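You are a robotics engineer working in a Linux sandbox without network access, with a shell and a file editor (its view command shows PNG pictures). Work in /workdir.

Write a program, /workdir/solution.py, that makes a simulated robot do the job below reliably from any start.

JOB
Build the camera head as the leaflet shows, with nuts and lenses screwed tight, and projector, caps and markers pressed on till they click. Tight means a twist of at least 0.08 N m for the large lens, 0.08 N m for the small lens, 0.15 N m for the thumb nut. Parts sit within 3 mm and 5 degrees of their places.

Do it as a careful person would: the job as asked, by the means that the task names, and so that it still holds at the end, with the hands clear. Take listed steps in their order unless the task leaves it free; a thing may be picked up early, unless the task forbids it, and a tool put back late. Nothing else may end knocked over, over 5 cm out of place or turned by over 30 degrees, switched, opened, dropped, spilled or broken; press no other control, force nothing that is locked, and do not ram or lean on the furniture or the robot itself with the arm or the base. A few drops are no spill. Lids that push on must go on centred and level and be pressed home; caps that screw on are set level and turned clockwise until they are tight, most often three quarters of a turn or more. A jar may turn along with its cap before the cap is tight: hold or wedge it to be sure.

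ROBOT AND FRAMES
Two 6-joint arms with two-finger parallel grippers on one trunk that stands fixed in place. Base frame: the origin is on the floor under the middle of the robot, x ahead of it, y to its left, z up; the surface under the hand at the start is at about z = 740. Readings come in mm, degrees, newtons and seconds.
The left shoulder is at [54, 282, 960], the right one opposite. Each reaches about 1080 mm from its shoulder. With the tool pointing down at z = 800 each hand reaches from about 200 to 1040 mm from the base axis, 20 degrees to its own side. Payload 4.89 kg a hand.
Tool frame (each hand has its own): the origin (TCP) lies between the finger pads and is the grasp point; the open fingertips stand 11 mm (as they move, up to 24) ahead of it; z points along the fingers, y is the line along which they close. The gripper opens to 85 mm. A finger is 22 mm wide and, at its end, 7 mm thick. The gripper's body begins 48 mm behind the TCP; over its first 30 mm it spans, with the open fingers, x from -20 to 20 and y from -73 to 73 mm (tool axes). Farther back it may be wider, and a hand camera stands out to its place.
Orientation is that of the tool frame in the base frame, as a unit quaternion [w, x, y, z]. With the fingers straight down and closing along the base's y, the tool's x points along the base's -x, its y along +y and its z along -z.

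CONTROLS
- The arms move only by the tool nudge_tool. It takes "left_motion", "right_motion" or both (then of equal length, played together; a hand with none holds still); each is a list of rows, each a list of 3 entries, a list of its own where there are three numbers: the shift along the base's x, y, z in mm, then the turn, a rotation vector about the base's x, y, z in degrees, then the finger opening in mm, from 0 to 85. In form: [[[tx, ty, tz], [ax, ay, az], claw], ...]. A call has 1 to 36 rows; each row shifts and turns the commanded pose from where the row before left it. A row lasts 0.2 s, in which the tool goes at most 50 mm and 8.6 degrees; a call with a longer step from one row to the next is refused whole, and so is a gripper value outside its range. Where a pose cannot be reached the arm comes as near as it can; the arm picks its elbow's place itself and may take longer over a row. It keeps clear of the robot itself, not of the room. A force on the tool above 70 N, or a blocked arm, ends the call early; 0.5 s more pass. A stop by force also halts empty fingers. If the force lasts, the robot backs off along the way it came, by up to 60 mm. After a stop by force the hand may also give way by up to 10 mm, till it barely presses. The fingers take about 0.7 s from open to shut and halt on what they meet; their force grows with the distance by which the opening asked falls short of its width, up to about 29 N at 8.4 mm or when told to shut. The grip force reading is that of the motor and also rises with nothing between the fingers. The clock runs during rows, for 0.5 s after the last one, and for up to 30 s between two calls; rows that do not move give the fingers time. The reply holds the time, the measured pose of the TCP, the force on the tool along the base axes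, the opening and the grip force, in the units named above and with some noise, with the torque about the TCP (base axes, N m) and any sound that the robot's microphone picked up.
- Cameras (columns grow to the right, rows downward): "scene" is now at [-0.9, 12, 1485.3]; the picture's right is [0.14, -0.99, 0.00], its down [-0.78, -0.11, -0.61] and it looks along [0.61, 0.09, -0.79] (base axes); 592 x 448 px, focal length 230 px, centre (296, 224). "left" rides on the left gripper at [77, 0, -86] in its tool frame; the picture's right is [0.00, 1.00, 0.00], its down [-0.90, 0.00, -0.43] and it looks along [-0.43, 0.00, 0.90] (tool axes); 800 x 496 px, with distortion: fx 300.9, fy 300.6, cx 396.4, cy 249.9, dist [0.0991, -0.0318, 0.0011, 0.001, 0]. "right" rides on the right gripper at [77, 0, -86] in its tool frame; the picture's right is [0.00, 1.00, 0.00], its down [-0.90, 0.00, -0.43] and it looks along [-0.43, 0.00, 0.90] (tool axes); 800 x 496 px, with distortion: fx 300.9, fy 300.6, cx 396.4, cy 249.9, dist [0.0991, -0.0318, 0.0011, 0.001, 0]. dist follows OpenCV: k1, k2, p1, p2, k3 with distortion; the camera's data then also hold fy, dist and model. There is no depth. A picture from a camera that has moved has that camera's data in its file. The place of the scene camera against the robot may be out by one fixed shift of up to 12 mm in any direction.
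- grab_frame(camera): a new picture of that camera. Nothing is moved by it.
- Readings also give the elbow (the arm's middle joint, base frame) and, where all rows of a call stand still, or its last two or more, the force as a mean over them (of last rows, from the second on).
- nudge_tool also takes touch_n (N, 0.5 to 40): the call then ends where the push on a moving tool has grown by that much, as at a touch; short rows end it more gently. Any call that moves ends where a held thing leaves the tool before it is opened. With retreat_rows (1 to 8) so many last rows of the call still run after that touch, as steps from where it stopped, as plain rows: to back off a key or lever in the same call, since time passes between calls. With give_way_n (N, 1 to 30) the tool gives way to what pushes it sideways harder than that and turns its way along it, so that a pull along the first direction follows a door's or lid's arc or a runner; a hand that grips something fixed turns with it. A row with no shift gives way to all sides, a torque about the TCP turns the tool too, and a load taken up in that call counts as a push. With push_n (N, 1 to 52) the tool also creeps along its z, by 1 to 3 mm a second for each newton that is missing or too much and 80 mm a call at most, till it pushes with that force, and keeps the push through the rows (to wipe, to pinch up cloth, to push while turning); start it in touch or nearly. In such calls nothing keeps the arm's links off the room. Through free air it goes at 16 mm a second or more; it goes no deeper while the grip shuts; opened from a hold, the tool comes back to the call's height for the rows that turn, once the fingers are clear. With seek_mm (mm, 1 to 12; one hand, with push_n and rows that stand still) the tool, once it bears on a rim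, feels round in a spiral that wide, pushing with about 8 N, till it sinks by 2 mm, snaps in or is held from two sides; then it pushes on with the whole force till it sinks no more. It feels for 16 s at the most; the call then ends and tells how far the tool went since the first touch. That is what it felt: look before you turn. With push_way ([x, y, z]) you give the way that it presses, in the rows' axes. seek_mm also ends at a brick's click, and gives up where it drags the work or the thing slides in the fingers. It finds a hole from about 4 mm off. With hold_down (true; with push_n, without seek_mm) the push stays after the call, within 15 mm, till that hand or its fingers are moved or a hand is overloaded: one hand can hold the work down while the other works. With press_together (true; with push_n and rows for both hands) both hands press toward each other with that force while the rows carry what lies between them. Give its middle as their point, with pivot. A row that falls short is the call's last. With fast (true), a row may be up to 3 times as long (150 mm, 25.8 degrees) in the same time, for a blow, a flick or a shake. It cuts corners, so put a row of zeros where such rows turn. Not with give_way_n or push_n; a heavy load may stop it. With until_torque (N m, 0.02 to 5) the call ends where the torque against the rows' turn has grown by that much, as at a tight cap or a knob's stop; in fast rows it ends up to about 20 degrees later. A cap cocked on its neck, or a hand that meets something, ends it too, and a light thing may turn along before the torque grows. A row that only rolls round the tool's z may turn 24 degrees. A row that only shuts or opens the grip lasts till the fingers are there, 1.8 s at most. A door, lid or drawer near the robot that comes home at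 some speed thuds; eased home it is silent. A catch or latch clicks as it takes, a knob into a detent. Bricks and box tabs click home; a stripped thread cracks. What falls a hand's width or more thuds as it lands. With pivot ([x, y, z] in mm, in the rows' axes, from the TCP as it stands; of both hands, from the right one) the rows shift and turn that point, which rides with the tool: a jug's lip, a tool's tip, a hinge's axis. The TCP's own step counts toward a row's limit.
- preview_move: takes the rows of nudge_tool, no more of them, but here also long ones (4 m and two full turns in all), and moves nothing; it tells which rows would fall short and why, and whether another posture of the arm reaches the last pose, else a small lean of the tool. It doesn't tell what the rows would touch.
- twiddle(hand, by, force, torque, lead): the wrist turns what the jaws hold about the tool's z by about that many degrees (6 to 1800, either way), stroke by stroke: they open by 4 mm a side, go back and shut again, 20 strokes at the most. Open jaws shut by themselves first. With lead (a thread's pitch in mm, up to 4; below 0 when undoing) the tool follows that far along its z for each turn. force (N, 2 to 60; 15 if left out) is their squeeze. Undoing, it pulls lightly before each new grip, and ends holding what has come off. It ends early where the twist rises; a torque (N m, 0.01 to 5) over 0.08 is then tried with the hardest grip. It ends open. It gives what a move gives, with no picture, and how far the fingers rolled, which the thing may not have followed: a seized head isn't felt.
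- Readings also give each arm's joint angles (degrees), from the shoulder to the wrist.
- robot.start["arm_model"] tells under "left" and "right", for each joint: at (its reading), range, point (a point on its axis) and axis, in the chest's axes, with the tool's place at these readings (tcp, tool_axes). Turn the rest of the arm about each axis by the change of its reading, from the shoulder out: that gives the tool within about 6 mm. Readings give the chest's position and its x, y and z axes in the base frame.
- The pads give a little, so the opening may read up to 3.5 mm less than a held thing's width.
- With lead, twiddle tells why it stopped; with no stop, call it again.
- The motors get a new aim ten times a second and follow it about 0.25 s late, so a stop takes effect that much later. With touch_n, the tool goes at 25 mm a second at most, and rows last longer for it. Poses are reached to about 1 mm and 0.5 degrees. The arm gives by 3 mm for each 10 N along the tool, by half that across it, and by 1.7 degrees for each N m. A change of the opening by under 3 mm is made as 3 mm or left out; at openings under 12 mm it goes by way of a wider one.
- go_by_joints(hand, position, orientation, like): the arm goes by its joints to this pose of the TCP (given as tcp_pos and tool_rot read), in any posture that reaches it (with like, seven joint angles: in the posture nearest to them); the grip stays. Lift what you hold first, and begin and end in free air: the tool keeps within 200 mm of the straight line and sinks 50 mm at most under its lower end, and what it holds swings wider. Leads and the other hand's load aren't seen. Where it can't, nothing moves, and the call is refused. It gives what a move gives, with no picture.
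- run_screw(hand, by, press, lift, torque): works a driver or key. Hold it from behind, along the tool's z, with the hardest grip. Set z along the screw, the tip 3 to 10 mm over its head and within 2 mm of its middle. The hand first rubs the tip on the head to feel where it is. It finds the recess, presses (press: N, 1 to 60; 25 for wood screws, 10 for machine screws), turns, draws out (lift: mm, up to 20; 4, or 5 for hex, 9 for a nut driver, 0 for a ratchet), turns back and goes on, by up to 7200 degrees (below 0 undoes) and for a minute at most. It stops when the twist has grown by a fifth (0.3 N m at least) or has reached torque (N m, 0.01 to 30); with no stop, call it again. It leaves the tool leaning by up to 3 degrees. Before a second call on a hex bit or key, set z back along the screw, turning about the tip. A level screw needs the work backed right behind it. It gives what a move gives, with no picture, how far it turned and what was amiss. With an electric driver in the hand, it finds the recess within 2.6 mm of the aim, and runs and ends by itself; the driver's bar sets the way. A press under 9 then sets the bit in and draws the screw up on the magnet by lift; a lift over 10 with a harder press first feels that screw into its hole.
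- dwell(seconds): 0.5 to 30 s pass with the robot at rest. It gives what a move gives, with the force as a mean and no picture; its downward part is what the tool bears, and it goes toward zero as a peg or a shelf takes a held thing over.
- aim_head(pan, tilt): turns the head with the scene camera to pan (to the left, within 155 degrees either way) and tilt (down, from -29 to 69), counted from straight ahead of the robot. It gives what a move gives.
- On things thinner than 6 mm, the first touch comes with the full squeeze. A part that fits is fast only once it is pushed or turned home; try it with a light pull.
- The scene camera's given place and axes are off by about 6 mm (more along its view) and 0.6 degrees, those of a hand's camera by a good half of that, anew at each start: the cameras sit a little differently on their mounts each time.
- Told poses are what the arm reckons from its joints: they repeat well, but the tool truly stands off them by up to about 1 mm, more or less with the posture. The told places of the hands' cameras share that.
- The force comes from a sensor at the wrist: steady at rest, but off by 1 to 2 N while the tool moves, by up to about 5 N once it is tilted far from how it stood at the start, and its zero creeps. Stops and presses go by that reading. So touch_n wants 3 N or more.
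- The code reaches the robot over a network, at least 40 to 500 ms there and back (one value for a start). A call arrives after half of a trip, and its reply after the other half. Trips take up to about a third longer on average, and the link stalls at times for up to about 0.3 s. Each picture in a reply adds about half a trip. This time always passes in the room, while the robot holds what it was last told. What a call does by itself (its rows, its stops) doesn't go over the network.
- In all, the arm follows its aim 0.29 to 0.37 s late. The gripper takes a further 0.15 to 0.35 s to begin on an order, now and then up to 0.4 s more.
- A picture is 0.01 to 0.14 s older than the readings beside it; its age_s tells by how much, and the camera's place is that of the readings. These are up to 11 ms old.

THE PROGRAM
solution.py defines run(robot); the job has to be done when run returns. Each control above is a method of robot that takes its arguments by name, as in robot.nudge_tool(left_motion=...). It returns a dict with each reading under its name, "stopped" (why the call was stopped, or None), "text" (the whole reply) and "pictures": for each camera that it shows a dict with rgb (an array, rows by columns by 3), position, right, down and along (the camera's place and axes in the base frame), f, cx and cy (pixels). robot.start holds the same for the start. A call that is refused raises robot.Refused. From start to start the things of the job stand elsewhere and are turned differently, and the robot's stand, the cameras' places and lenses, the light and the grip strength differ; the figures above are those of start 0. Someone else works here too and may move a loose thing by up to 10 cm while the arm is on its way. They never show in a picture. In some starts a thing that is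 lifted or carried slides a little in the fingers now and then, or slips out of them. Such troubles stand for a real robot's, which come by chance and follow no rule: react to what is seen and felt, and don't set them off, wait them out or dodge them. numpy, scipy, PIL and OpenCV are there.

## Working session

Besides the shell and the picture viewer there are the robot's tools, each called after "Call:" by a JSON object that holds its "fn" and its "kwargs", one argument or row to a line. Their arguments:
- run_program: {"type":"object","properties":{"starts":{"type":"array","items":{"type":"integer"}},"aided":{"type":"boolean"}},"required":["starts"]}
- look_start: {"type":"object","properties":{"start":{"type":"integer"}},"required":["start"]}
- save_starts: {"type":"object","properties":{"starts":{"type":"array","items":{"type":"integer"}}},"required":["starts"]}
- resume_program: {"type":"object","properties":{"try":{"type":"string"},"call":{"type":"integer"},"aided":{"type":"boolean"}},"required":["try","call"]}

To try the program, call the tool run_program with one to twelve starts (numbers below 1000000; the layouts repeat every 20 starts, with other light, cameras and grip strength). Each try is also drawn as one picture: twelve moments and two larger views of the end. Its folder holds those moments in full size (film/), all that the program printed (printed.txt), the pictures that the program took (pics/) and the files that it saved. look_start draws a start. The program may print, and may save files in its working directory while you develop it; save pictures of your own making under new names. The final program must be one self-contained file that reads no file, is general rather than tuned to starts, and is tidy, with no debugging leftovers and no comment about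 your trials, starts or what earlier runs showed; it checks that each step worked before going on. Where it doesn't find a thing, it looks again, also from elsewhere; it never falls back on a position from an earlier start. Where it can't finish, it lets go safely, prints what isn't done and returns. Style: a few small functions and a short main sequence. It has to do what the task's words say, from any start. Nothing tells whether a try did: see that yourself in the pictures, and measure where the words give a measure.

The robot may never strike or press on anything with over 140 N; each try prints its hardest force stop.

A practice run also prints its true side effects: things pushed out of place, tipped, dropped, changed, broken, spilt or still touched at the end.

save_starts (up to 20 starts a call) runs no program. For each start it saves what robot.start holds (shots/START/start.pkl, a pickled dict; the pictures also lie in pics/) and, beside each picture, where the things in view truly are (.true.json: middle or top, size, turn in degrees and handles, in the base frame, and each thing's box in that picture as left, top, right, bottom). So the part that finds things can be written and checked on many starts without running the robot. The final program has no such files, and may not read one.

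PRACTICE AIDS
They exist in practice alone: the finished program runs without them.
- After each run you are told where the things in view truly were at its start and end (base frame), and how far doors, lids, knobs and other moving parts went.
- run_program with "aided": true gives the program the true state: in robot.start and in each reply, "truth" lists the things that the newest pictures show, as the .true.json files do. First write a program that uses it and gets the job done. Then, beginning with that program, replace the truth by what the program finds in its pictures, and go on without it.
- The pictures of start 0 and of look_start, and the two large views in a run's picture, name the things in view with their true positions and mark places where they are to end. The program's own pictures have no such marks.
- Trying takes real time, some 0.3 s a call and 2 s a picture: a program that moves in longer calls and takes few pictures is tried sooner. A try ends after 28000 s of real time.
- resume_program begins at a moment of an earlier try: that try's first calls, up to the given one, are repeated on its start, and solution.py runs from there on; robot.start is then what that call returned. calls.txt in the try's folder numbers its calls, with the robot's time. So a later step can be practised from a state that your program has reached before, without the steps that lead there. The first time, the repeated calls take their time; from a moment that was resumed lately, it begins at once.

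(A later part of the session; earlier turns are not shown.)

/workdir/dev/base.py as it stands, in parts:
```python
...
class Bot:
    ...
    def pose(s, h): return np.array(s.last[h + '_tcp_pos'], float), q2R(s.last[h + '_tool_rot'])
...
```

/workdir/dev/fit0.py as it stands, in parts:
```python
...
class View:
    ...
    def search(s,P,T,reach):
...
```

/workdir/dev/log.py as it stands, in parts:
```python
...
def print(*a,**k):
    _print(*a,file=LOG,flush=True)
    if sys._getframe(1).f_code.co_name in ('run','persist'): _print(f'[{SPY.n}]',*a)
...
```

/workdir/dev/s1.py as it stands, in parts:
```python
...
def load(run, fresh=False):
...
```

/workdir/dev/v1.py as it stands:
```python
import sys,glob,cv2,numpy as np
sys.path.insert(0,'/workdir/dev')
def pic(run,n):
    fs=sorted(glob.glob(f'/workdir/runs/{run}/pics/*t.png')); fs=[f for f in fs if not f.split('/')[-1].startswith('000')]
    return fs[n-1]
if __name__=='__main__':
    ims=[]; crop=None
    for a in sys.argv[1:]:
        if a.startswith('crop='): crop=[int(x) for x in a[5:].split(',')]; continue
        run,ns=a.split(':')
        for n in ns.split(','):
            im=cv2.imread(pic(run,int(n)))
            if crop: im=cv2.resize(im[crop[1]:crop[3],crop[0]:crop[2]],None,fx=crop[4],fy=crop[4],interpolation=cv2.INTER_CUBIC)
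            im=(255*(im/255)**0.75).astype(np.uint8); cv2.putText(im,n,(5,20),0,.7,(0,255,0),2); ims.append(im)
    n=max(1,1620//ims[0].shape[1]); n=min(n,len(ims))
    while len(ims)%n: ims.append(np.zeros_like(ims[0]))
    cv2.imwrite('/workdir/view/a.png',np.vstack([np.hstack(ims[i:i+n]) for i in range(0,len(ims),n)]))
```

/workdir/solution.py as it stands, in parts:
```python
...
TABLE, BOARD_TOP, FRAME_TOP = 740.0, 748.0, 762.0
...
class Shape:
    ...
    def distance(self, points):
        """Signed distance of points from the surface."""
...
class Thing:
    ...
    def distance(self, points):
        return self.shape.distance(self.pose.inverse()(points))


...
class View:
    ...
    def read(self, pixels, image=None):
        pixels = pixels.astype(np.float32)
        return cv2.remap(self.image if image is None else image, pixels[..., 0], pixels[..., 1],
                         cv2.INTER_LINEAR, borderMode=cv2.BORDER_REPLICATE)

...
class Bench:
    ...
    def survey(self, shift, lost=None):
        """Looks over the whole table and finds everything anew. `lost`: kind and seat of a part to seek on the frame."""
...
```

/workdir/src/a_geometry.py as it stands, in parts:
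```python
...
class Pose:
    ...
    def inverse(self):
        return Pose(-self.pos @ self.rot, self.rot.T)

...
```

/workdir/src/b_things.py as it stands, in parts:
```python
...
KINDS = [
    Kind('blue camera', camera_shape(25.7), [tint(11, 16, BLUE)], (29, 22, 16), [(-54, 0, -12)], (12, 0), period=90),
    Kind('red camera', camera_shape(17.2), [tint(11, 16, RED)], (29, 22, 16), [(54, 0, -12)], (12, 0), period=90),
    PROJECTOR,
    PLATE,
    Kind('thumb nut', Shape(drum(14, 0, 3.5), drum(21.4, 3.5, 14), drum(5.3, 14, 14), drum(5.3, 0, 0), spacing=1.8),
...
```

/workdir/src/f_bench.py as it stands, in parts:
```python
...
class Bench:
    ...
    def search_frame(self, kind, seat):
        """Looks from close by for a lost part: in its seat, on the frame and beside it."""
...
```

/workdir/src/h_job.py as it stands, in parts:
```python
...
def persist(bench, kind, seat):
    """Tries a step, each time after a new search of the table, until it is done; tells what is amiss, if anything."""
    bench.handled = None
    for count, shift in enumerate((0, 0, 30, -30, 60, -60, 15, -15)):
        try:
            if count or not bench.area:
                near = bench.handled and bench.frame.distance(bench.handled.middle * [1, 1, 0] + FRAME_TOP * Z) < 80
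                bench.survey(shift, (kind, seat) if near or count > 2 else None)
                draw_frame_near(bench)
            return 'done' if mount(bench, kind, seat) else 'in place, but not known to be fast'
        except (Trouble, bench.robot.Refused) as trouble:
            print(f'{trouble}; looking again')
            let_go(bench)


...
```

```bash
cd /workdir/dev && cat > s8.py <<'EOF'
from s1 import *
import lib
for run in sys.argv[1:]:
    b,views,close=load(run); K={k.name:k for k in KINDS}
    it=[close[:4],close[4:]]*20; b.look_round=lambda h,p: it.pop()
    for n in ('blue camera','dot projector','thumb nut','large lens cap','small lens','tracking marker'):
        t0=time.time(); r=b.search_frame(K[n],K[n].seats[0]); print(run,n,[(b.frame.pose.inverse()(p.middle).round(),round(p.tilt)) for p in r],f'{time.time()-t0:.0f}s',flush=True)
EOF
(timeout 500 python3 s8.py 022_start30 022_start14 > /tmp/a.txt 2>&1 & timeout 500 python3 s8.py 022_start35 022_start21 >/tmp/b.txt 2>&1; wait); cat /tmp/a.txt /tmp/b.txt
```

```text
022_start30 blue camera [] 3s
022_start30 dot projector [] 0s
022_start30 thumb nut [] 21s
022_start30 large lens cap [] 23s
022_start30 small lens [] 17s
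022_start30 tracking marker [] 14s
022_start14 blue camera [] 3s
022_start14 dot projector [] 2s
022_start14 thumb nut [(array([-45.,  76., -13.]), 12)] 21s
022_start14 large lens cap [] 22s
022_start14 small lens [] 24s
022_start14 tracking marker [] 17s
022_start35 blue camera [] 3s
022_start35 dot projector [] 0s
022_start35 thumb nut [] 20s
022_start35 large lens cap [] 22s
022_start35 small lens [] 15s
022_start35 tracking marker [] 11s
022_start21 blue camera [] 4s
022_start21 dot projector [] 0s
022_start21 thumb nut [] 20s
022_start21 large lens cap [] 21s
022_start21 small lens [] 15s
022_start21 tracking marker [] 11s
```

```bash
cd /workdir && python3 - <<'EOF'
def sub(p, old, new):
    s=open(p).read(); assert s.count(old)==1,(p,old,s.count(old)); open(p,'w').write(s.replace(old,new))
sub('src/h_job.py','''                near = bench.handled and bench.frame.distance(bench.handled.middle * [1, 1, 0] + FRAME_TOP * Z) < 80
                bench.survey(shift, (kind, seat) if near or count > 2 else None)
''','''                far = bench.handled and bench.frame.distance(bench.handled.middle * [1, 1, 0] + FRAME_TOP * Z) > 80
                bench.survey(shift, (kind, seat) if count > (2 if far else 0) else None)
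''')
EOF
cat src/*.py dev/log.py dev/fault.py > solution.py
```

```text
(no output)
```

Call:
{"fn": "run_program", "kwargs": {
  "starts": [40,42,45,47,49,50,53,55,56,59],
  "aided": true
}}

```text
start 40: the program ran to its end; ended at 963 s after 400 calls; force stops 0; side effects: none; picture: runs/023_start40/film.png
truly, at the start (base frame, mm): camera head frame middle [624.0, 75.0, 767.0], turned -89.0 degrees; blue camera middle [534.0, 290.0, 768.0], turned 25.0 degrees; red camera middle [725.0, 39.0, 760.0], turned 8.0 degrees; clamp plate middle [658.0, -230.0, 761.0], turned -90.0 degrees; large lens middle [782.0, 378.0, 760.0], turned 97.0 degrees; large lens cap middle [643.0, 489.0, 745.0], turned 121.0 degrees; small lens middle [459.0, 108.0, 756.0], turned 133.0 degrees; small lens cap middle [761.0, 181.0, 745.0], turned -139.0 degrees; dot projector middle [708.0, 357.0, 758.0], turned -170.0 degrees; thumb nut middle [801.0, -114.0, 747.0], turned 70.0 degrees; thumb nut middle [362.0, 52.0, 747.0], turned -23.0 degrees; tracking marker middle [523.0, 59.0, 748.0], turned 53.0 degrees; tracking marker middle [740.0, -17.0, 748.0], turned 120.0 degrees; tracking marker middle [524.0, 6.0, 748.0], turned 47.0 degrees; parts board middle [596.0, -231.0, 748.0], turned -90.0 degrees; parts board middle [630.0, 335.0, 746.0], turned -90.0 degrees
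truly, at the end (base frame, mm): camera head frame middle [623.0, 75.0, 767.0], turned -89.0 degrees; blue camera middle [623.0, 129.0, 770.0], turned 0.0 degrees; red camera middle [624.0, 21.0, 770.0], turned 1.0 degrees; clamp plate middle [525.0, 74.0, 753.0], turned -90.0 degrees; large lens middle [782.0, 378.0, 760.0], turned 97.0 degrees; large lens cap middle [643.0, 489.0, 745.0], turned 121.0 degrees; small lens middle [459.0, 108.0, 756.0], turned 133.0 degrees; small lens cap middle [761.0, 181.0, 745.0], turned -139.0 degrees; dot projector middle [623.0, 75.0, 770.0], turned -161.0 degrees; thumb nut middle [801.0, -114.0, 747.0], turned 70.0 degrees; thumb nut middle [362.0, 52.0, 747.0], turned -23.0 degrees; tracking marker middle [501.0, 64.0, 748.0], turned -44.0 degrees; tracking marker middle [740.0, -17.0, 748.0], turned 120.0 degrees; tracking marker middle [508.0, 34.0, 748.0], turned 61.0 degrees
[152] the clamp plate slipped out of the fingers; looking again
[187] the clamp plate is not where it was; looking again
[222] the clamp plate is not where it was; looking again
[257] the clamp plate is not where it was; looking again
[292] the clamp plate is not where it was; looking again
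[327] the clamp plate is not where it was; looking again
[362] the clamp plate is not where it was; looking again
[397] the clamp plate is not where it was; looking again
[400] not done: clamp plate, thumb nut, thumb nut, large lens, small lens, large lens cap, small lens cap, tracking marker, tracking marker, tracking marker
[400] END calls 400 pics 162 t 963 cpu 624

start 42: the program ran to its end; ended at 1561 s after 485 calls; force stops 0; side effects: none; picture: runs/023_start42/film.png
truly, at the start (base frame, mm): camera head frame middle [665.0, 69.0, 767.0], turned -110.0 degrees; blue camera middle [412.0, 172.0, 760.0], turned -122.0 degrees; red camera middle [530.0, 56.0, 760.0], turned 127.0 degrees; clamp plate middle [712.0, -208.0, 761.0], turned -77.0 degrees; large lens middle [616.0, 251.0, 768.0], turned -16.0 degrees; large lens cap middle [770.0, 509.0, 745.0], turned -127.0 degrees; small lens middle [803.0, 428.0, 756.0], turned 92.0 degrees; small lens cap middle [468.0, 263.0, 745.0], turned 166.0 degrees; dot projector middle [497.0, 138.0, 750.0], turned 166.0 degrees; thumb nut middle [418.0, -118.0, 747.0], turned 164.0 degrees; thumb nut middle [554.0, -15.0, 747.0], turned 83.0 degrees; tracking marker middle [646.0, -177.0, 756.0], turned 132.0 degrees; tracking marker middle [612.0, -245.0, 756.0], turned 60.0 degrees; tracking marker middle [663.0, -274.0, 756.0], turned 25.0 degrees; parts board middle [630.0, 335.0, 746.0], turned -90.0 degrees; parts board middle [652.0, -221.0, 748.0], turned -77.0 degrees
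truly, at the end (base frame, mm): camera head frame middle [665.0, 70.0, 767.0], turned -110.0 degrees; blue camera middle [683.0, 120.0, 770.0], turned -110.0 degrees; red camera middle [647.0, 19.0, 770.0], turned 160.0 degrees; clamp plate middle [665.0, 69.0, 784.0], turned 70.0 degrees; large lens middle [683.0, 120.0, 807.0], turned -37.0 degrees; large lens cap middle [683.0, 120.0, 826.0], turned -162.0 degrees; small lens middle [647.0, 19.0, 803.0], turned 57.0 degrees; small lens cap middle [647.0, 19.0, 818.0], turned 101.0 degrees; dot projector middle [665.0, 70.0, 770.0], turned -145.0 degrees; thumb nut middle [629.0, -28.0, 795.0], turned 112.0 degrees; thumb nut middle [700.0, 167.0, 795.0], turned 112.0 degrees; tracking marker middle [725.0, 133.0, 784.0], turned -138.0 degrees; tracking marker middle [605.0, 6.0, 784.0], turned -158.0 degrees; tracking marker middle [689.0, 33.0, 784.0], turned 16.0 degrees
[372] the tracking marker slipped out of the fingers; looking again
[485] all parts are mounted
[485] END calls 485 pics 127 t 1561 cpu 222

start 45: the program ran to its end; ended at 2120 s after 773 calls; force stops 0; side effects: none; picture: runs/023_start45/film.png
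truly, at the start (base frame, mm): camera head frame middle [712.0, 39.0, 767.0], turned -87.0 degrees; blue camera middle [859.0, -72.0, 760.0], turned 4.0 degrees; red camera middle [827.0, 49.0, 760.0], turned 135.0 degrees; clamp plate middle [792.0, -245.0, 761.0], turned -90.0 degrees; large lens middle [869.0, 399.0, 760.0], turned 115.0 degrees; large lens cap middle [553.0, 143.0, 745.0], turned -73.0 degrees; small lens middle [842.0, 274.0, 756.0], turned 152.0 degrees; small lens cap middle [743.0, 466.0, 745.0], turned -18.0 degrees; dot projector middle [668.0, 402.0, 758.0], turned -20.0 degrees; thumb nut middle [578.0, 21.0, 747.0], turned -73.0 degrees; thumb nut middle [631.0, -355.0, 755.0], turned -179.0 degrees; tracking marker middle [629.0, 102.0, 748.0], turned -34.0 degrees; tracking marker middle [606.0, -105.0, 748.0], turned -149.0 degrees; tracking marker middle [585.0, -152.0, 748.0], turned -174.0 degrees; parts board middle [664.0, 309.0, 746.0], turned -91.0 degrees; parts board middle [730.0, -245.0, 748.0], turned -90.0 degrees
truly, at the end (base frame, mm): camera head frame middle [709.0, 41.0, 767.0], turned -88.0 degrees; blue camera middle [707.0, 95.0, 770.0], turned 2.0 degrees; red camera middle [712.0, -13.0, 770.0], turned -178.0 degrees; clamp plate middle [709.0, 41.0, 784.0], turned -87.0 degrees; large lens middle [707.0, 95.0, 807.0], turned 103.0 degrees; large lens cap middle [707.0, 95.0, 826.0], turned -84.0 degrees; small lens middle [712.0, -13.0, 803.0], turned 123.0 degrees; small lens cap middle [712.0, -13.0, 818.0], turned -63.0 degrees; dot projector middle [709.0, 41.0, 770.0], turned -38.0 degrees; thumb nut middle [705.0, 145.0, 795.0], turned -26.0 degrees; thumb nut middle [714.0, -63.0, 795.0],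 turned -146.0 degrees; tracking marker middle [741.0, 123.0, 784.0], turned -27.0 degrees; tracking marker middle [678.0, -40.0, 784.0], turned 177.0 degrees
[90] the red camera slipped out of the fingers; looking again
[215] the clamp plate slipped out of the fingers; looking again
[266] the clamp plate slipped out of the fingers; looking again
[338] the clamp plate does not go into its place; looking again
[449] the thumb nut slipped out of the fingers; looking again
[773] all parts are mounted
[773] END calls 773 pics 226 t 2120 cpu 546

start 47: the program ran to its end; ended at 4217 s after 1584 calls; force stops 0; side effects: none; picture: runs/023_start47/film.png
truly, at the start (base frame, mm): camera head frame middle [709.0, 38.0, 767.0], turned -88.0 degrees; blue camera middle [618.0, 12.0, 760.0], turned 154.0 degrees; red camera middle [595.0, 194.0, 760.0], turned -5.0 degrees; clamp plate middle [739.0, -266.0, 761.0], turned -95.0 degrees; large lens middle [910.0, 451.0, 760.0], turned 98.0 degrees; large lens cap middle [882.0, 5.0, 745.0], turned -179.0 degrees; small lens middle [681.0, 239.0, 764.0], turned -42.0 degrees; small lens cap middle [595.0, 130.0, 745.0], turned 157.0 degrees; dot projector middle [739.0, 336.0, 758.0], turned 146.0 degrees; thumb nut middle [647.0, -357.0, 755.0], turned 20.0 degrees; thumb nut middle [826.0, 13.0, 747.0], turned 147.0 degrees; tracking marker middle [480.0, -288.0, 748.0], turned -4.0 degrees; tracking marker middle [824.0, -58.0, 748.0], turned -10.0 degrees; tracking marker middle [881.0, -247.0, 748.0], turned -72.0 degrees; parts board middle [677.0, -261.0, 748.0], turned -95.0 degrees; parts board middle [712.0, 286.0, 746.0], turned -89.0 degrees
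truly, at the end (base frame, mm): camera head frame middle [706.0, 39.0, 767.0], turned -89.0 degrees; blue camera middle [706.0, 93.0, 770.0], turned -179.0 degrees; red camera middle [707.0, -15.0, 770.0], turned 0.0 degrees; clamp plate middle [706.0, 39.0, 784.0], turned -89.0 degrees; large lens middle [706.0, 93.0, 807.0], turned 83.0 degrees; large lens cap middle [706.0, 93.0, 826.0], turned 165.0 degrees; small lens middle [707.0, -15.0, 803.0], turned -58.0 degrees; small lens cap middle [707.0, -15.0, 818.0], turned 142.0 degrees; dot projector middle [706.0, 39.0, 770.0], turned -20.0 degrees; thumb nut middle [708.0, -65.0, 795.0], turned -91.0 degrees; thumb nut middle [705.0, 143.0, 795.0], turned -176.0 degrees; tracking marker middle [480.0, -288.0, 748.0], turned -4.0 degrees; tracking marker middle [740.0, 120.0, 784.0], turned -112.0 degrees; tracking marker middle [742.0, 14.0, 784.0], turned -164.0 degrees
[106] the dot projector slipped out of the fingers; looking again
[231] the thumb nut slipped out of the fingers; looking again
[382] the small lens slipped out of the fingers; looking again
[492] the large lens cap slipped out of the fingers; looking again
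[702] the tracking marker slipped out of the fingers; looking again
[875] the tracking marker could not be taken upright; looking again
[1048] the tracking marker could not be taken upright; looking again
[1109] the tracking marker slipped out of the fingers; looking again
[1244] the tracking marker has moved; looking again
[1282] the tracking marker has moved; looking again
[1318] the tracking marker is not where it was; looking again
[1369] the tracking marker is not where it was; looking again
[1424] the tracking marker has moved; looking again
[1477] the tracking marker is not where it was; looking again
[1533] the tracking marker has moved; looking again
[1581] there is no place to look from; looking again
[1582] tracking marker: FAILED
[1584] all parts are mounted
[1584] END calls 1584 pics 532 t 4217 cpu 1004

start 49: the program ran to its end; ended at 2238 s after 772 calls; force stops 0; side effects: none; picture: runs/023_start49/film.png
truly, at the start (base frame, mm): camera head frame middle [684.0, 3.0, 767.0], turned -3.0 degrees; blue camera middle [636.0, 288.0, 768.0], turned 82.0 degrees; red camera middle [640.0, 113.0, 760.0], turned 36.0 degrees; clamp plate middle [742.0, -245.0, 761.0], turned -90.0 degrees; large lens middle [482.0, 118.0, 760.0], turned 32.0 degrees; large lens cap middle [531.0, 310.0, 753.0], turned -124.0 degrees; small lens middle [720.0, 162.0, 756.0], turned -169.0 degrees; small lens cap middle [775.0, 374.0, 745.0], turned 168.0 degrees; dot projector middle [471.0, 50.0, 750.0], turned -143.0 degrees; thumb nut middle [683.0, -78.0, 747.0], turned 99.0 degrees; thumb nut middle [517.0, -119.0, 747.0], turned -81.0 degrees; tracking marker middle [845.0, -216.0, 748.0], turned 75.0 degrees; tracking marker middle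 [592.0, -456.0, 748.0], turned 47.0 degrees; tracking marker middle [776.0, -86.0, 748.0], turned 58.0 degrees; parts board middle [680.0, -245.0, 748.0], turned -90.0 degrees; parts board middle [566.0, 313.0, 746.0], turned -98.0 degrees
truly, at the end (base frame, mm): camera head frame middle [683.0, 4.0, 767.0], turned -3.0 degrees; blue camera middle [630.0, 7.0, 770.0], turned -3.0 degrees; red camera middle [737.0, 1.0, 770.0], turned -3.0 degrees; clamp plate middle [683.0, 4.0, 784.0], turned 177.0 degrees; large lens middle [630.0, 7.0, 807.0], turned 74.0 degrees; large lens cap middle [630.0, 7.0, 826.0], turned 128.0 degrees; small lens middle [737.0, 1.0, 803.0], turned 173.0 degrees; small lens cap middle [737.0, 1.0, 818.0], turned 136.0 degrees; dot projector middle [683.0, 4.0, 770.0], turned 177.0 degrees; thumb nut middle [580.0, 9.0, 795.0], turned 146.0 degrees; thumb nut middle [787.0, -1.0, 795.0], turned -109.0 degrees; tracking marker middle [711.0, 38.0, 784.0], turned 148.0 degrees; tracking marker middle [592.0, -456.0, 748.0], turned 47.0 degrees; tracking marker middle [605.0, 43.0, 784.0], turned -55.0 degrees; parts board middle [566.0, 313.0, 746.0], turned -98.0 degrees
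[328] the tracking marker has moved; looking again
[461] there is no clear way for the arm; looking again
[496] there is no clear way for the arm; looking again
[531] there is no clear way for the arm; looking again
[577] no tracking marker was found; looking again
[629] the tracking marker is not where it was; looking again
[675] no tracking marker was found; looking again
[722] no tracking marker was found; looking again
[769] no tracking marker was found; looking again
[770] tracking marker: FAILED
[772] all parts are mounted
[772] END calls 772 pics 272 t 2238 cpu 528

start 50: the program ran to its end; ended at 2297 s after 807 calls; force stops 0; side effects: none; picture: runs/023_start50/film.png
truly, at the start (base frame, mm): camera head frame middle [688.0, 47.0, 767.0], turned -88.0 degrees; blue camera middle [847.0, 250.0, 760.0], turned -116.0 degrees; red camera middle [867.0, 349.0, 760.0], turned 5.0 degrees; clamp plate middle [740.0, -259.0, 761.0], turned -86.0 degrees; large lens middle [528.0, 111.0, 760.0], turned -111.0 degrees; large lens cap middle [616.0, 394.0, 751.0], turned -139.0 degrees; small lens middle [597.0, -62.0, 756.0], turned -148.0 degrees; small lens cap middle [697.0, 451.0, 745.0], turned 43.0 degrees; dot projector middle [724.0, 233.0, 758.0], turned 70.0 degrees; thumb nut middle [599.0, 130.0, 747.0], turned -46.0 degrees; thumb nut middle [607.0, -9.0, 747.0], turned 117.0 degrees; tracking marker middle [764.0, 93.0, 748.0], turned 179.0 degrees; tracking marker middle [788.0, -98.0, 748.0], turned 72.0 degrees; tracking marker middle [509.0, -63.0, 748.0], turned -134.0 degrees; parts board middle [678.0, -264.0, 748.0], turned -86.0 degrees; parts board middle [680.0, 285.0, 746.0], turned -90.0 degrees
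truly, at the end (base frame, mm): camera head frame middle [687.0, 47.0, 767.0], turned -88.0 degrees; blue camera middle [685.0, 101.0, 770.0], turned -88.0 degrees; red camera middle [690.0, -7.0, 770.0], turned 2.0 degrees; clamp plate middle [687.0, 47.0, 784.0], turned 93.0 degrees; large lens middle [685.0, 101.0, 807.0], turned -124.0 degrees; large lens cap middle [685.0, 101.0, 826.0], turned 166.0 degrees; small lens middle [690.0, -7.0, 803.0], turned -131.0 degrees; small lens cap middle [690.0, -7.0, 818.0], turned 0.0 degrees; dot projector middle [687.0, 47.0, 770.0], turned 9.0 degrees; thumb nut middle [683.0, 151.0, 795.0], turned -9.0 degrees; thumb nut middle [692.0, -56.0, 795.0], turned 69.0 degrees; tracking marker middle [719.0, 129.0, 784.0], turned -105.0 degrees; tracking marker middle [723.0, 23.0, 784.0], turned -56.0 degrees; tracking marker middle [656.0, -34.0, 784.0], turned 155.0 degrees
[442] the tracking marker could not be taken upright; looking again
[541] the tracking marker slipped out of the fingers; looking again
[619] the tracking marker slipped out of the fingers; looking again
[807] all parts are mounted
[807] END calls 807 pics 225 t 2297 cpu 393

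start 53: the program ran to its end; ended at 1966 s after 687 calls; force stops 0; side effects: none; picture: runs/023_start53/film.png
truly, at the start (base frame, mm): camera head frame middle [558.0, -35.0, 767.0], turned 37.0 degrees; blue camera middle [658.0, 227.0, 768.0], turned 96.0 degrees; red camera middle [756.0, -15.0, 760.0], turned 36.0 degrees; clamp plate middle [763.0, -291.0, 761.0], turned -88.0 degrees; large lens middle [677.0, 288.0, 768.0], turned -13.0 degrees; large lens cap middle [809.0, 351.0, 745.0], turned -116.0 degrees; small lens middle [610.0, 262.0, 764.0], turned 78.0 degrees; small lens cap middle [507.0, 146.0, 745.0], turned -167.0 degrees; dot projector middle [788.0, 86.0, 750.0], turned 117.0 degrees; thumb nut middle [733.0, 90.0, 747.0], turned 27.0 degrees; thumb nut middle [566.0, -230.0, 747.0], turned 59.0 degrees; tracking marker middle [709.0, -325.0, 756.0], turned -160.0 degrees; tracking marker middle [624.0, -212.0, 756.0], turned 48.0 degrees; tracking marker middle [797.0, -119.0, 748.0], turned 26.0 degrees; parts board middle [701.0, -293.0, 748.0], turned -88.0 degrees; parts board middle [680.0, 235.0, 746.0], turned -90.0 degrees
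truly, at the end (base frame, mm): camera head frame middle [558.0, -34.0, 767.0], turned 38.0 degrees; blue camera middle [515.0, -67.0, 770.0], turned 37.0 degrees; red camera middle [600.0, -1.0, 770.0], turned 38.0 degrees; clamp plate middle [558.0, -35.0, 784.0], turned 38.0 degrees; large lens middle [515.0, -67.0, 807.0], turned -66.0 degrees; large lens cap middle [515.0, -67.0, 826.0], turned 176.0 degrees; small lens middle [600.0, -1.0, 803.0], turned 55.0 degrees; small lens cap middle [600.0, -1.0, 818.0], turned -175.0 degrees; dot projector middle [558.0, -34.0, 770.0], turned 138.0 degrees; thumb nut middle [640.0, 29.0, 795.0], turned 17.0 degrees; thumb nut middle [476.0, -98.0, 795.0], turned -22.0 degrees; tracking marker middle [643.0, -13.0, 784.0], turned 112.0 degrees; tracking marker middle [473.0, -56.0, 784.0], turned 147.0 degrees; tracking marker middle [557.0, 9.0, 784.0], turned -139.0 degrees
[91] the red camera slipped out of the fingers; looking again
[425] the tracking marker has moved; looking again
[508] the tracking marker slipped out of the fingers; looking again
[574] the tracking marker slipped out of the fingers; looking again
[687] all parts are mounted
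[687] END calls 687 pics 211 t 1966 cpu 315

start 55: the program ran to its end; ended at 1935 s after 695 calls; force stops 0; side effects: none; picture: runs/023_start55/film.png
truly, at the start (base frame, mm): camera head frame middle [672.0, 31.0, 767.0], turned -87.0 degrees; blue camera middle [871.0, 341.0, 754.0], turned 0.0 degrees; red camera middle [479.0, 206.0, 760.0], turned -162.0 degrees; clamp plate middle [742.0, -245.0, 761.0], turned -90.0 degrees; large lens middle [794.0, 372.0, 768.0], turned 169.0 degrees; large lens cap middle [657.0, 377.0, 753.0], turned -126.0 degrees; small lens middle [775.0, -64.0, 756.0], turned -177.0 degrees; small lens cap middle [574.0, 114.0, 745.0], turned 90.0 degrees; dot projector middle [576.0, 16.0, 750.0], turned -101.0 degrees; thumb nut middle [762.0, 105.0, 747.0], turned 3.0 degrees; thumb nut middle [665.0, -434.0, 747.0], turned 106.0 degrees; tracking marker middle [661.0, -199.0, 756.0], turned -109.0 degrees; tracking marker middle [832.0, -237.0, 748.0], turned -16.0 degrees; tracking marker middle [541.0, -87.0, 748.0], turned 88.0 degrees; parts board middle [722.0, 320.0, 746.0], turned -95.0 degrees; parts board middle [680.0, -245.0, 748.0], turned -90.0 degrees
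truly, at the end (base frame, mm): camera head frame middle [671.0, 34.0, 767.0], turned -87.0 degrees; blue camera middle [668.0, 88.0, 770.0], turned 93.0 degrees; red camera middle [674.0, -19.0, 770.0], turned -177.0 degrees; clamp plate middle [672.0, 34.0, 784.0], turned -87.0 degrees; large lens middle [668.0, 88.0, 807.0], turned 177.0 degrees; large lens cap middle [668.0, 88.0, 826.0], turned -140.0 degrees; small lens middle [674.0, -19.0, 803.0], turned 171.0 degrees; small lens cap middle [674.0, -19.0, 818.0], turned 79.0 degrees; dot projector middle [671.0, 34.0, 770.0], turned -23.0 degrees; thumb nut middle [666.0, 138.0, 795.0], turned 39.0 degrees; thumb nut middle [676.0, -69.0, 795.0], turned 69.0 degrees; tracking marker middle [707.0, 10.0, 784.0], turned -167.0 degrees; tracking marker middle [640.0, -47.0, 784.0], turned -74.0 degrees; tracking marker middle [702.0, 116.0, 784.0], turned -167.0 degrees
[166] the dot projector slipped out of the fingers; looking again
[430] the small lens cap slipped out of the fingers; looking again
[535] the tracking marker slipped out of the fingers; looking again
[695] all parts are mounted
[695] END calls 695 pics 201 t 1934 cpu 303

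start 56: the program ran to its end; ended at 2775 s after 1006 calls; force stops 0; side effects: none; picture: runs/023_start56/film.png
truly, at the start (base frame, mm): camera head frame middle [809.0, -71.0, 767.0], turned -88.0 degrees; blue camera middle [793.0, 348.0, 754.0], turned 116.0 degrees; red camera middle [725.0, 253.0, 768.0], turned -112.0 degrees; clamp plate middle [847.0, -366.0, 761.0], turned -101.0 degrees; large lens middle [952.0, -78.0, 760.0], turned -58.0 degrees; large lens cap middle [795.0, 225.0, 753.0], turned 137.0 degrees; small lens middle [616.0, -57.0, 756.0], turned -136.0 degrees; small lens cap middle [618.0, 77.0, 745.0], turned -43.0 degrees; dot projector middle [1098.0, 235.0, 750.0], turned -71.0 degrees; thumb nut middle [909.0, -148.0, 747.0], turned 161.0 degrees; thumb nut middle [714.0, -15.0, 747.0], turned 156.0 degrees; tracking marker middle [915.0, 6.0, 748.0], turned -5.0 degrees; tracking marker middle [702.0, -143.0, 748.0], turned 151.0 degrees; tracking marker middle [608.0, -366.0, 748.0], turned -169.0 degrees; parts board middle [786.0, -354.0, 748.0], turned -101.0 degrees; parts board middle [801.0, 214.0, 746.0], turned -88.0 degrees
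truly, at the end (base frame, mm): camera head frame middle [805.0, -72.0, 767.0], turned -89.0 degrees; blue camera middle [804.0, -18.0, 770.0], turned 91.0 degrees; red camera middle [807.0, -126.0, 770.0], turned -179.0 degrees; clamp plate middle [805.0, -73.0, 784.0], turned -89.0 degrees; large lens middle [804.0, -18.0, 807.0], turned -27.0 degrees; large lens cap middle [804.0, -18.0, 826.0], turned 154.0 degrees; small lens middle [807.0, -126.0, 803.0], turned -180.0 degrees; small lens cap middle [807.0, -126.0, 818.0], turned -106.0 degrees; dot projector middle [805.0, -72.0, 770.0], turned 87.0 degrees; thumb nut middle [803.0, 32.0, 795.0], turned -173.0 degrees; tracking marker middle [839.0, 9.0, 784.0], turned 113.0 degrees; tracking marker middle [772.0, -153.0, 784.0], turned -62.0 degrees
[81] the blue camera slipped out of the fingers; looking again
[356] the large lens slipped out of the fingers; looking again
[416] the large lens slipped out of the fingers; looking again
[544] the small lens slipped out of the fingers; looking again
[651] the small lens cap slipped out of the fingers; looking again
[773] the tracking marker slipped out of the fingers; looking again
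[877] the tracking marker slipped out of the fingers; looking again
[1006] all parts are mounted
[1006] END calls 1006 pics 315 t 2775 cpu 666

start 59: the program ran to its end; ended at 9405 s after 3471 calls; force stops 0; side effects: none; picture: runs/023_start59/film.png
truly, at the start (base frame, mm): camera head frame middle [564.0, 112.0, 767.0], turned 15.0 degrees; blue camera middle [559.0, 223.0, 760.0], turned 55.0 degrees; red camera middle [646.0, 243.0, 760.0], turned 121.0 degrees; clamp plate middle [692.0, -145.0, 761.0], turned -90.0 degrees; large lens middle [419.0, 336.0, 760.0], turned 76.0 degrees; large lens cap middle [562.0, 490.0, 752.0], turned -167.0 degrees; small lens middle [702.0, 521.0, 756.0], turned 61.0 degrees; small lens cap middle [757.0, 375.0, 750.0], turned 104.0 degrees; dot projector middle [714.0, 233.0, 750.0], turned -57.0 degrees; thumb nut middle [444.0, -143.0, 747.0], turned 161.0 degrees; thumb nut middle [755.0, 133.0, 747.0], turned -75.0 degrees; tracking marker middle [526.0, 35.0, 748.0], turned -16.0 degrees; tracking marker middle [774.0, -180.0, 748.0], turned -46.0 degrees; tracking marker middle [777.0, -137.0, 748.0], turned -138.0 degrees; parts board middle [630.0, -145.0, 748.0], turned -90.0 degrees; parts board middle [645.0, 390.0, 746.0], turned -94.0 degrees
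truly, at the end (base frame, mm): camera head frame middle [565.0, 112.0, 767.0], turned 14.0 degrees; blue camera middle [512.0, 98.0, 770.0], turned 14.0 degrees; red camera middle [617.0, 125.0, 770.0], turned 104.0 degrees; clamp plate middle [565.0, 112.0, 784.0], turned -166.0 degrees; large lens middle [512.0, 98.0, 807.0], turned 1.0 degrees; large lens cap middle [512.0, 98.0, 826.0], turned 166.0 degrees; small lens middle [617.0, 125.0, 803.0], turned 31.0 degrees; small lens cap middle [617.0, 125.0, 818.0], turned 89.0 degrees; dot projector middle [565.0, 112.0, 770.0], turned 166.0 degrees; thumb nut middle [464.0, 86.0, 795.0], turned 50.0 degrees; thumb nut middle [666.0, 137.0, 795.0], turned -88.0 degrees; tracking marker middle [500.0, 1.0, 748.0], turned -131.0 degrees; tracking marker middle [651.0, 97.0, 784.0], turned -141.0 degrees; tracking marker middle [777.0, -137.0, 748.0], turned -138.0 degrees
[109] the dot projector slipped out of the fingers; looking again
[253] the thumb nut slipped out of the fingers; looking again
[371] the small lens slipped out of the fingers; looking again
[567] the large lens cap slipped out of the fingers; looking again
[779] the tracking marker could not be taken upright; looking again
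[952] the tracking marker could not be taken upright; looking again
[1125] the tracking marker could not be taken upright; looking again
[1298] the tracking marker could not be taken upright; looking again
[1398] the tracking marker slipped out of the fingers; looking again
[1571] the tracking marker could not be taken upright; looking again
[1744] the tracking marker could not be taken upright; looking again
[1917] the tracking marker could not be taken upright; looking again
[1918] tracking marker: FAILED
[2044] the tracking marker could not be taken upright; looking again
[2217] the tracking marker could not be taken upright; looking again
[2390] the tracking marker could not be taken upright; looking again
[2563] the tracking marker could not be taken upright; looking again
[2736] the tracking marker could not be taken upright; looking again
[2909] the tracking marker could not be taken upright; looking again
[3082] the tracking marker could not be taken upright; looking again
[3255] the tracking marker could not be taken upright; looking again
[3256] tracking marker: FAILED
[3382] the tracking marker could not be taken upright; looking again
[3471] all parts are mounted
[3471] END calls 3471 pics 1004 t 9405 cpu 1693
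```

```bash
cd /workdir; awk '/^== tracking/{n++} n==1' runs/023_start59/log.txt | grep -v "inspect pic\|    match q" | cut -c1-200 | head -36; echo ....; awk '/^== tracking/{n++} n==1' runs/023_start50/log.txt | grep -v "inspect pic\|    match q" | cut -c1-200 | head -24
```

```text
== tracking marker [-80.  35.   0.] call 655 t 2188 cpu 408
  inspected left [538.1  30.5 748.5] tilt 85 TRUE d[-1.1 -1.5 -0.5] tilt 85
  take call 659 pitch 85 least 4 open 54 cost 1.2 grip [-24.9 -15.6  17.8]
    take pic209 q0.22 e10 d[-0.5 -0.6 -0. ] a0.4 TRUE d[-0.6 -1.  -0.5] tilt 85
      [669] nudge {'touch_n': 3.5} z 764.2 F [1.0, -0.7, 1.2] Tz -0.03 w 18.9 stopped in row 8 (left hand): touch
    lowered to 0.3 off [0.7 0.9] at [505.8 -21.6 746.4]
  inspected left [502.8  -5.1 748.4] tilt 85 TRUE d[-0.8 -1.9 -0.4] tilt 85
  take call 675 pitch 90 least 15 open 35 cost 0.7 grip [-35.7  -0.   16.8]
    take pic212 q0.33 e18 d[ 0.6 -1.2 -0. ] a0.2 TRUE d[-1.4 -0.7 -0.3] tilt 85
    grip pic213 q0.34 best0.44 d[-3.5  0.2 -0.1] a0.2 w18.9 TRUE d[-1.5  0.1  1.5] tilt 84
      [687] nudge {'touch_n': 3.5} z 765.5 F [0.2, -1.0, 0.8] Tz -0.03 w 18.9 stopped in row 11 (left hand): touch
    lowered to -1.2 off [ 0.8 -0.5] at [517.2 -14.4 746.4]
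  inspected left [499.4   1.2 748.1] tilt 85 TRUE d[-0.4 -1.2 -0.1] tilt 85
  take call 693 pitch 90 least 15 open 35 cost 0.7 grip [-35.8   0.   16.8]
    take pic216 q0.29 e15 d[ 0.9 -0.7 -0. ] a0.4 TRUE d[-1.3 -0.6 -0.1] tilt 85
    grip pic217 q0.27 best0.40 d[-1.9  0.2 -0. ] a0.1 w18.9 TRUE d[-1.7  0.7  1.5] tilt 84
      [705] nudge {'touch_n': 3.5} z 765.0 F [0.3, -0.1, 0.5] Tz -0.03 w 18.9 stopped in row 11 (left hand): touch
    lowered to -0.5 off [-0.6 -0.5] at [517.2 -14.4 746.4]
  inspected left [498.4   1.6 748.2] tilt 85 TRUE d[-0.4 -1.6 -0.2] tilt 85
  take call 711 pitch 90 least 15 open 35 cost 0.7 grip [-35.8   0.   16.8]
    take pic220 q0.35 e20 d[ 0.8 -0.7 -0. ] a0.7 TRUE d[-1.3 -0.9 -0.2] tilt 85
    grip pic221 q0.21 best0.40 d[-1.   0.  -1.5] a2.8 w18.9 TRUE d[-0.6  0.  -1.1] tilt 84
      [723] nudge {'touch_n': 3.5} z 765.3 F [0.3, -0.5, 1.1] Tz -0.02 w 18.9 stopped in row 8 (left hand): touch
    lowered to 1.3 off [-0.6 -0. ] at [517.2 -14.4 746.4]
  inspected left [499.3   1.2 748.3] tilt 85 TRUE d[-0.3 -1.2 -0.3] tilt 85
  take call 729 pitch 90 least 15 open 35 cost 0.7 grip [-35.8  -0.   16.8]
    take pic224 q0.27 e14 d[ 0.7 -0.7 -0. ] a0.9 TRUE d[-1.1 -0.5 -0.3] tilt 85
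    grip pic225 q0.32 best0.42 d[-2.5  0.3 -0. ] a0.1 w18.9 TRUE d[-1.4 -0.   1. ] tilt 84
      [741] nudge {'touch_n': 3.5} z 765.6 F [0.8, -0.4, 1.3] Tz -0.03 w 18.9 stopped in row 11 (left hand): touch
    lowered to -0.9 off [ 0.1 -0.1] at [517.2 -14.4 746.4]
  inspected left [500.    2.1 748.2] tilt 85 TRUE d[-1.  -1.1 -0.2] tilt 85
  take call 747 pitch 90 least 15 open 35 cost 0.7 grip [-35.8   0.   16.8]
    take pic228 q0.24 e11 d[ 0.8 -0.7 -0. ] a0.7 TRUE d[-1.8 -0.4 -0.2] tilt 85
    grip pic229 q0.42 best0.49 d[-2.   0.4 -0. ] a0.2 w18.9 TRUE d[-2.   0.6  1.1] tilt 85
      [759] nudge {'touch_n': 3.5} z 765.6 F [-0.1, -0.4, 1.3] Tz -0.02 w 18.9 stopped in row 11 (left hand): touch
    lowered to -0.8 off [0.7 0.5] at [517.2 -14.4 746.4]
....
== tracking marker [-80.  35.   0.] call 316 t 1193 cpu 172
  inspected left [763.4  93.5 748.7] tilt 85 TRUE d[ 0.6 -0.5 -0.7] tilt 85
  take call 320 pitch 90 least 15 open 35 cost 0.7 grip [35.7 -0.  16.8]
    take pic86 q0.43 e26 d[ 0.1  0.1 -0. ] a0.1 TRUE d[ 0.5 -0.6 -0.7] tilt 85
    grip pic87 q0.50 best0.52 d[-0.3  0.4 -0. ] a0.1 w18.9 TRUE d[0.6 0.2 0.1] tilt 84
      [332] nudge {'touch_n': 3.5} z 765.5 F [-0.3, 0.9, 1.5] Tz -0.04 w 18.9 stopped in row 11 (left hand): touch
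    lowered to -0.8 off [ 0.2 -0.1] at [778.9  53.  746.4]
  inspected left [775.3  75.7 748.5] tilt 85 TRUE d[ 0.7 -0.7 -0.5] tilt 85
  take call 338 pitch 90 least 15 open 35 cost 0.8 grip [-35.7   0.   16.8]
    take pic90 q0.46 e29 d[-0.  -0.4 -0. ] a0.2 TRUE d[ 0.8 -0.4 -0.5] tilt 85
    grip pic91 q0.52 best0.57 d[-0.6  1.  -0. ] a0.4 w18.9 TRUE d[-0.3 -1.   0.9] tilt 84
      [350] nudge {'touch_n': 3.5} z 764.9 F [0.1, 0.5, 0.9] Tz -0.02 w 18.9 stopped in row 10 (left hand): touch
    lowered to -0.4 off [-0.5  0. ] at [796.   67.3 746.4]
  inspected left [773.6  75.2 748.2] tilt 85 TRUE d[ 0.4 -0.2 -0.2] tilt 85
  take call 356 pitch 90 least 15 open 35 cost 0.7 grip [-35.7   0.   16.8]
    take pic94 q0.54 e35 d[ 0.2  0.1 -0. ] a0.5 TRUE d[ 0.2 -0.3 -0.2] tilt 85
    grip pic95 q0.58 best0.58 d[-0.7  0.6 -0. ] a0.5 w18.9 TRUE d[-0.3 -0.4  0.2] tilt 85
      [368] nudge {'touch_n': 3.5} z 765.7 F [0.2, -0.1, 1.1] Tz -0.02 w 18.9 stopped in row 10 (left hand): touch
    lowered to -0.5 off [-0.2 -0.5] at [796.   67.3 746.4]
  inspected left [773.8  74.  748.1] tilt 85 TRUE d[ 1.2  0.  -0.1] tilt 85
  take call 374 pitch 90 least 15 open 35 cost 0.7 grip [-35.8   0.   16.8]
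    take pic98 q0.55 e36 d[ 0.7  0.1 -0. ] a0.3 TRUE d[ 0.5 -0.1 -0.1] tilt 85
    grip pic99 q0.58 best0.58 d[-1.2  0.6 -0. ] a0.4 w18.9 TRUE d[-0.3 -0.7  1. ] tilt 85
      [386] nudge {'touch_n': 3.5} z 765.5 F [-0.5, -0.1, 1.4] Tz 0.0 w 18.9 stopped in row 11 (left hand): touch
```

```bash
cd /workdir && awk '/^== tracking/{n++} n>=1' runs/023_start49/log.txt | grep -v "inspect pic\|    match q\|match_frame\|nudge" | cut -c1-230 | head -48
```

```text
== tracking marker [-80.  35.   0.] call 320 t 1191 cpu 163
  inspected right [775.7 -85.2 748.4] tilt 85 TRUE d[ 0.3 -0.8 -0.4] tilt 85
  take call 325 pitch 45 least 15 open 35 cost 2.1 grip [-19.9   0.   44. ]
    take pic86 q0.02 e-5 d[-0.4 -0.3 -0. ] a0.1 TRUE d[ 31.6 -27.4  -0.4] tilt 85
the tracking marker has moved; looking again
    match_seated pic108 q0.06 e-3 d[0.6 2.1 1.1] a4.8 TRUE d[ 202.2 -158.5  -39.1] tilt 85
  search_frame pic108 [] | true: [(array([ 174., -211.,  -14.]), 85), (array([ -65., -464.,  -14.]), 85), (array([ 131., -110.,  -14.]), 85)]
  survey call 374 t 1295 frame [682.2   4.1 762. ] tilt 0.0 missing []
     tracking marker [ 843. -216.  748.] 85 | tracking marker [ 805. -113.  748.] 85 | tracking marker [ 591. -456.  748.] 85
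== tracking marker [-80.  35.   0.] call 374 t 1295 cpu 218
  inspected right [ 806.5 -112.5  749.2] tilt 82 TRUE d[ 0.5 -0.5 -1.2] tilt 85
  take call 379 pitch 45 least 15 open 35 cost 2.1 grip [20.2  0.  44.2]
    take pic111 q0.39 e23 d[-0.4  0.6 -0. ] a0.5 TRUE d[ 1.  -1.1 -1.2] tilt 85
    grip pic112 q0.31 best0.42 d[-0.   0.2  0. ] a0.0 w18.8 TRUE d[ 0.7 -0.1  0.4] tilt 3
    lowered to -0.1 off [0.5 0.6] at [ 800. -100.  740.]
  inspected right [800.3 -99.4 762.6] tilt 0 TRUE d[ 0.7 -1.6 -0.6] tilt 0
  take call 397 pitch 0 least 15 open 35 cost 0.0 grip [ 0.   0.  51.3]
    take pic115 q0.51 e27 d[-0.  0. -0.] a0.0 TRUE d[ 0.7 -1.6 -0.6] tilt 0
    grip pic116 q0.36 best0.53 d[-2.6  0.6  3.7] a0.2 w18.8 TRUE d[ 1.5 -2.1  3.6] tilt 0
    grip pic117 q0.38 best0.38 d[-0.1  0.   0. ] a0.1 w18.8 TRUE d[ 1.2 -2.6  3.6] tilt 1
    lowered to 5.3 off [0.1 0. ] at [605.   44.4 762. ]
== tracking marker [26. 35.  0.] call 416 t 1431 cpu 226
  inspected right [ 844.2 -214.7  748.3] tilt 85 TRUE d[ 0.8 -1.3 -0.3] tilt 85
  take call 420 pitch 45 least 15 open 35 cost 2.4 grip [19.9 -0.  44. ]
    take pic120 q0.40 e24 d[-0.2 -0.1 -0. ] a0.4 TRUE d[ 1.1 -1.2 -0.3] tilt 85
    grip pic121 q0.39 best0.41 d[-1.   0.7  0. ] a0.1 w18.8 TRUE d[-0.3 -0.6 -0.3] tilt 0
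    lowered to -0.3 off [ 0.1 -0.4] at [ 825. -225.  740.]
  inspected right [ 824.1 -224.9  762.4] tilt 0 TRUE d[-0.1 -1.1 -0.4] tilt 0
  take call 438 pitch 0 least 15 open 35 cost 0.0 grip [ 0.   0.  51.3]
    take pic124 q0.51 e27 d[-0.2 -0.1 -0. ] a0.0 TRUE d[ 0.  -1.  -0.4] tilt 0
    grip pic125 q0.31 best0.37 d[0.2 0.3 0. ] a0.2 w18.8 TRUE d[ 0.7 -1.7  0.1] tilt 1
    grip pic126 q0.31 best0.35 d[-0.1 -0.   0. ] a0.2 w18.8 TRUE d[ 0.4 -0.8 -0.6] tilt 1
    lowered to 8.1 off [ 0.1 -0.1] at [711.   38.5 762. ]
== tracking marker [ 80. -35.   0.] call 457 t 1527 cpu 233
  inspected right [ 591.7 -455.1  748.6] tilt 85 TRUE d[ 0.3 -0.9 -0.6] tilt 85
  take call 461 pitch 57 least 15 open 35 cost 1.4 grip [26.4  0.  38.3]
there is no clear way for the arm; looking again
  survey call 491 t 1572 frame [682.    4.3 762. ] tilt 0.0 missing []
     tracking marker [ 592. -456.  748.] 85
== tracking marker [ 80. -35.   0.] call 491 t 1572 cpu 253
  inspected right [ 591.7 -455.   748.8] tilt 85 TRUE d[ 0.3 -1.  -0.8] tilt 85
  take call 496 pitch 57 least 15 open 35 cost 1.4 grip [26.4  0.  38.3]
there is no clear way for the arm; looking again
  survey call 526 t 1636 frame [682.4   4.2 762. ] tilt 0.0 missing []
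     tracking marker [ 591. -455.  748.] 85
== tracking marker [ 80. -35.   0.] call 526 t 1636 cpu 274
  inspected right [ 591.5 -454.9  748.7] tilt 85 TRUE d[ 0.5 -1.1 -0.7] tilt 85
  take call 531 pitch 57 least 15 open 35 cost 1.4 grip [26.4  0.  38.3]
```

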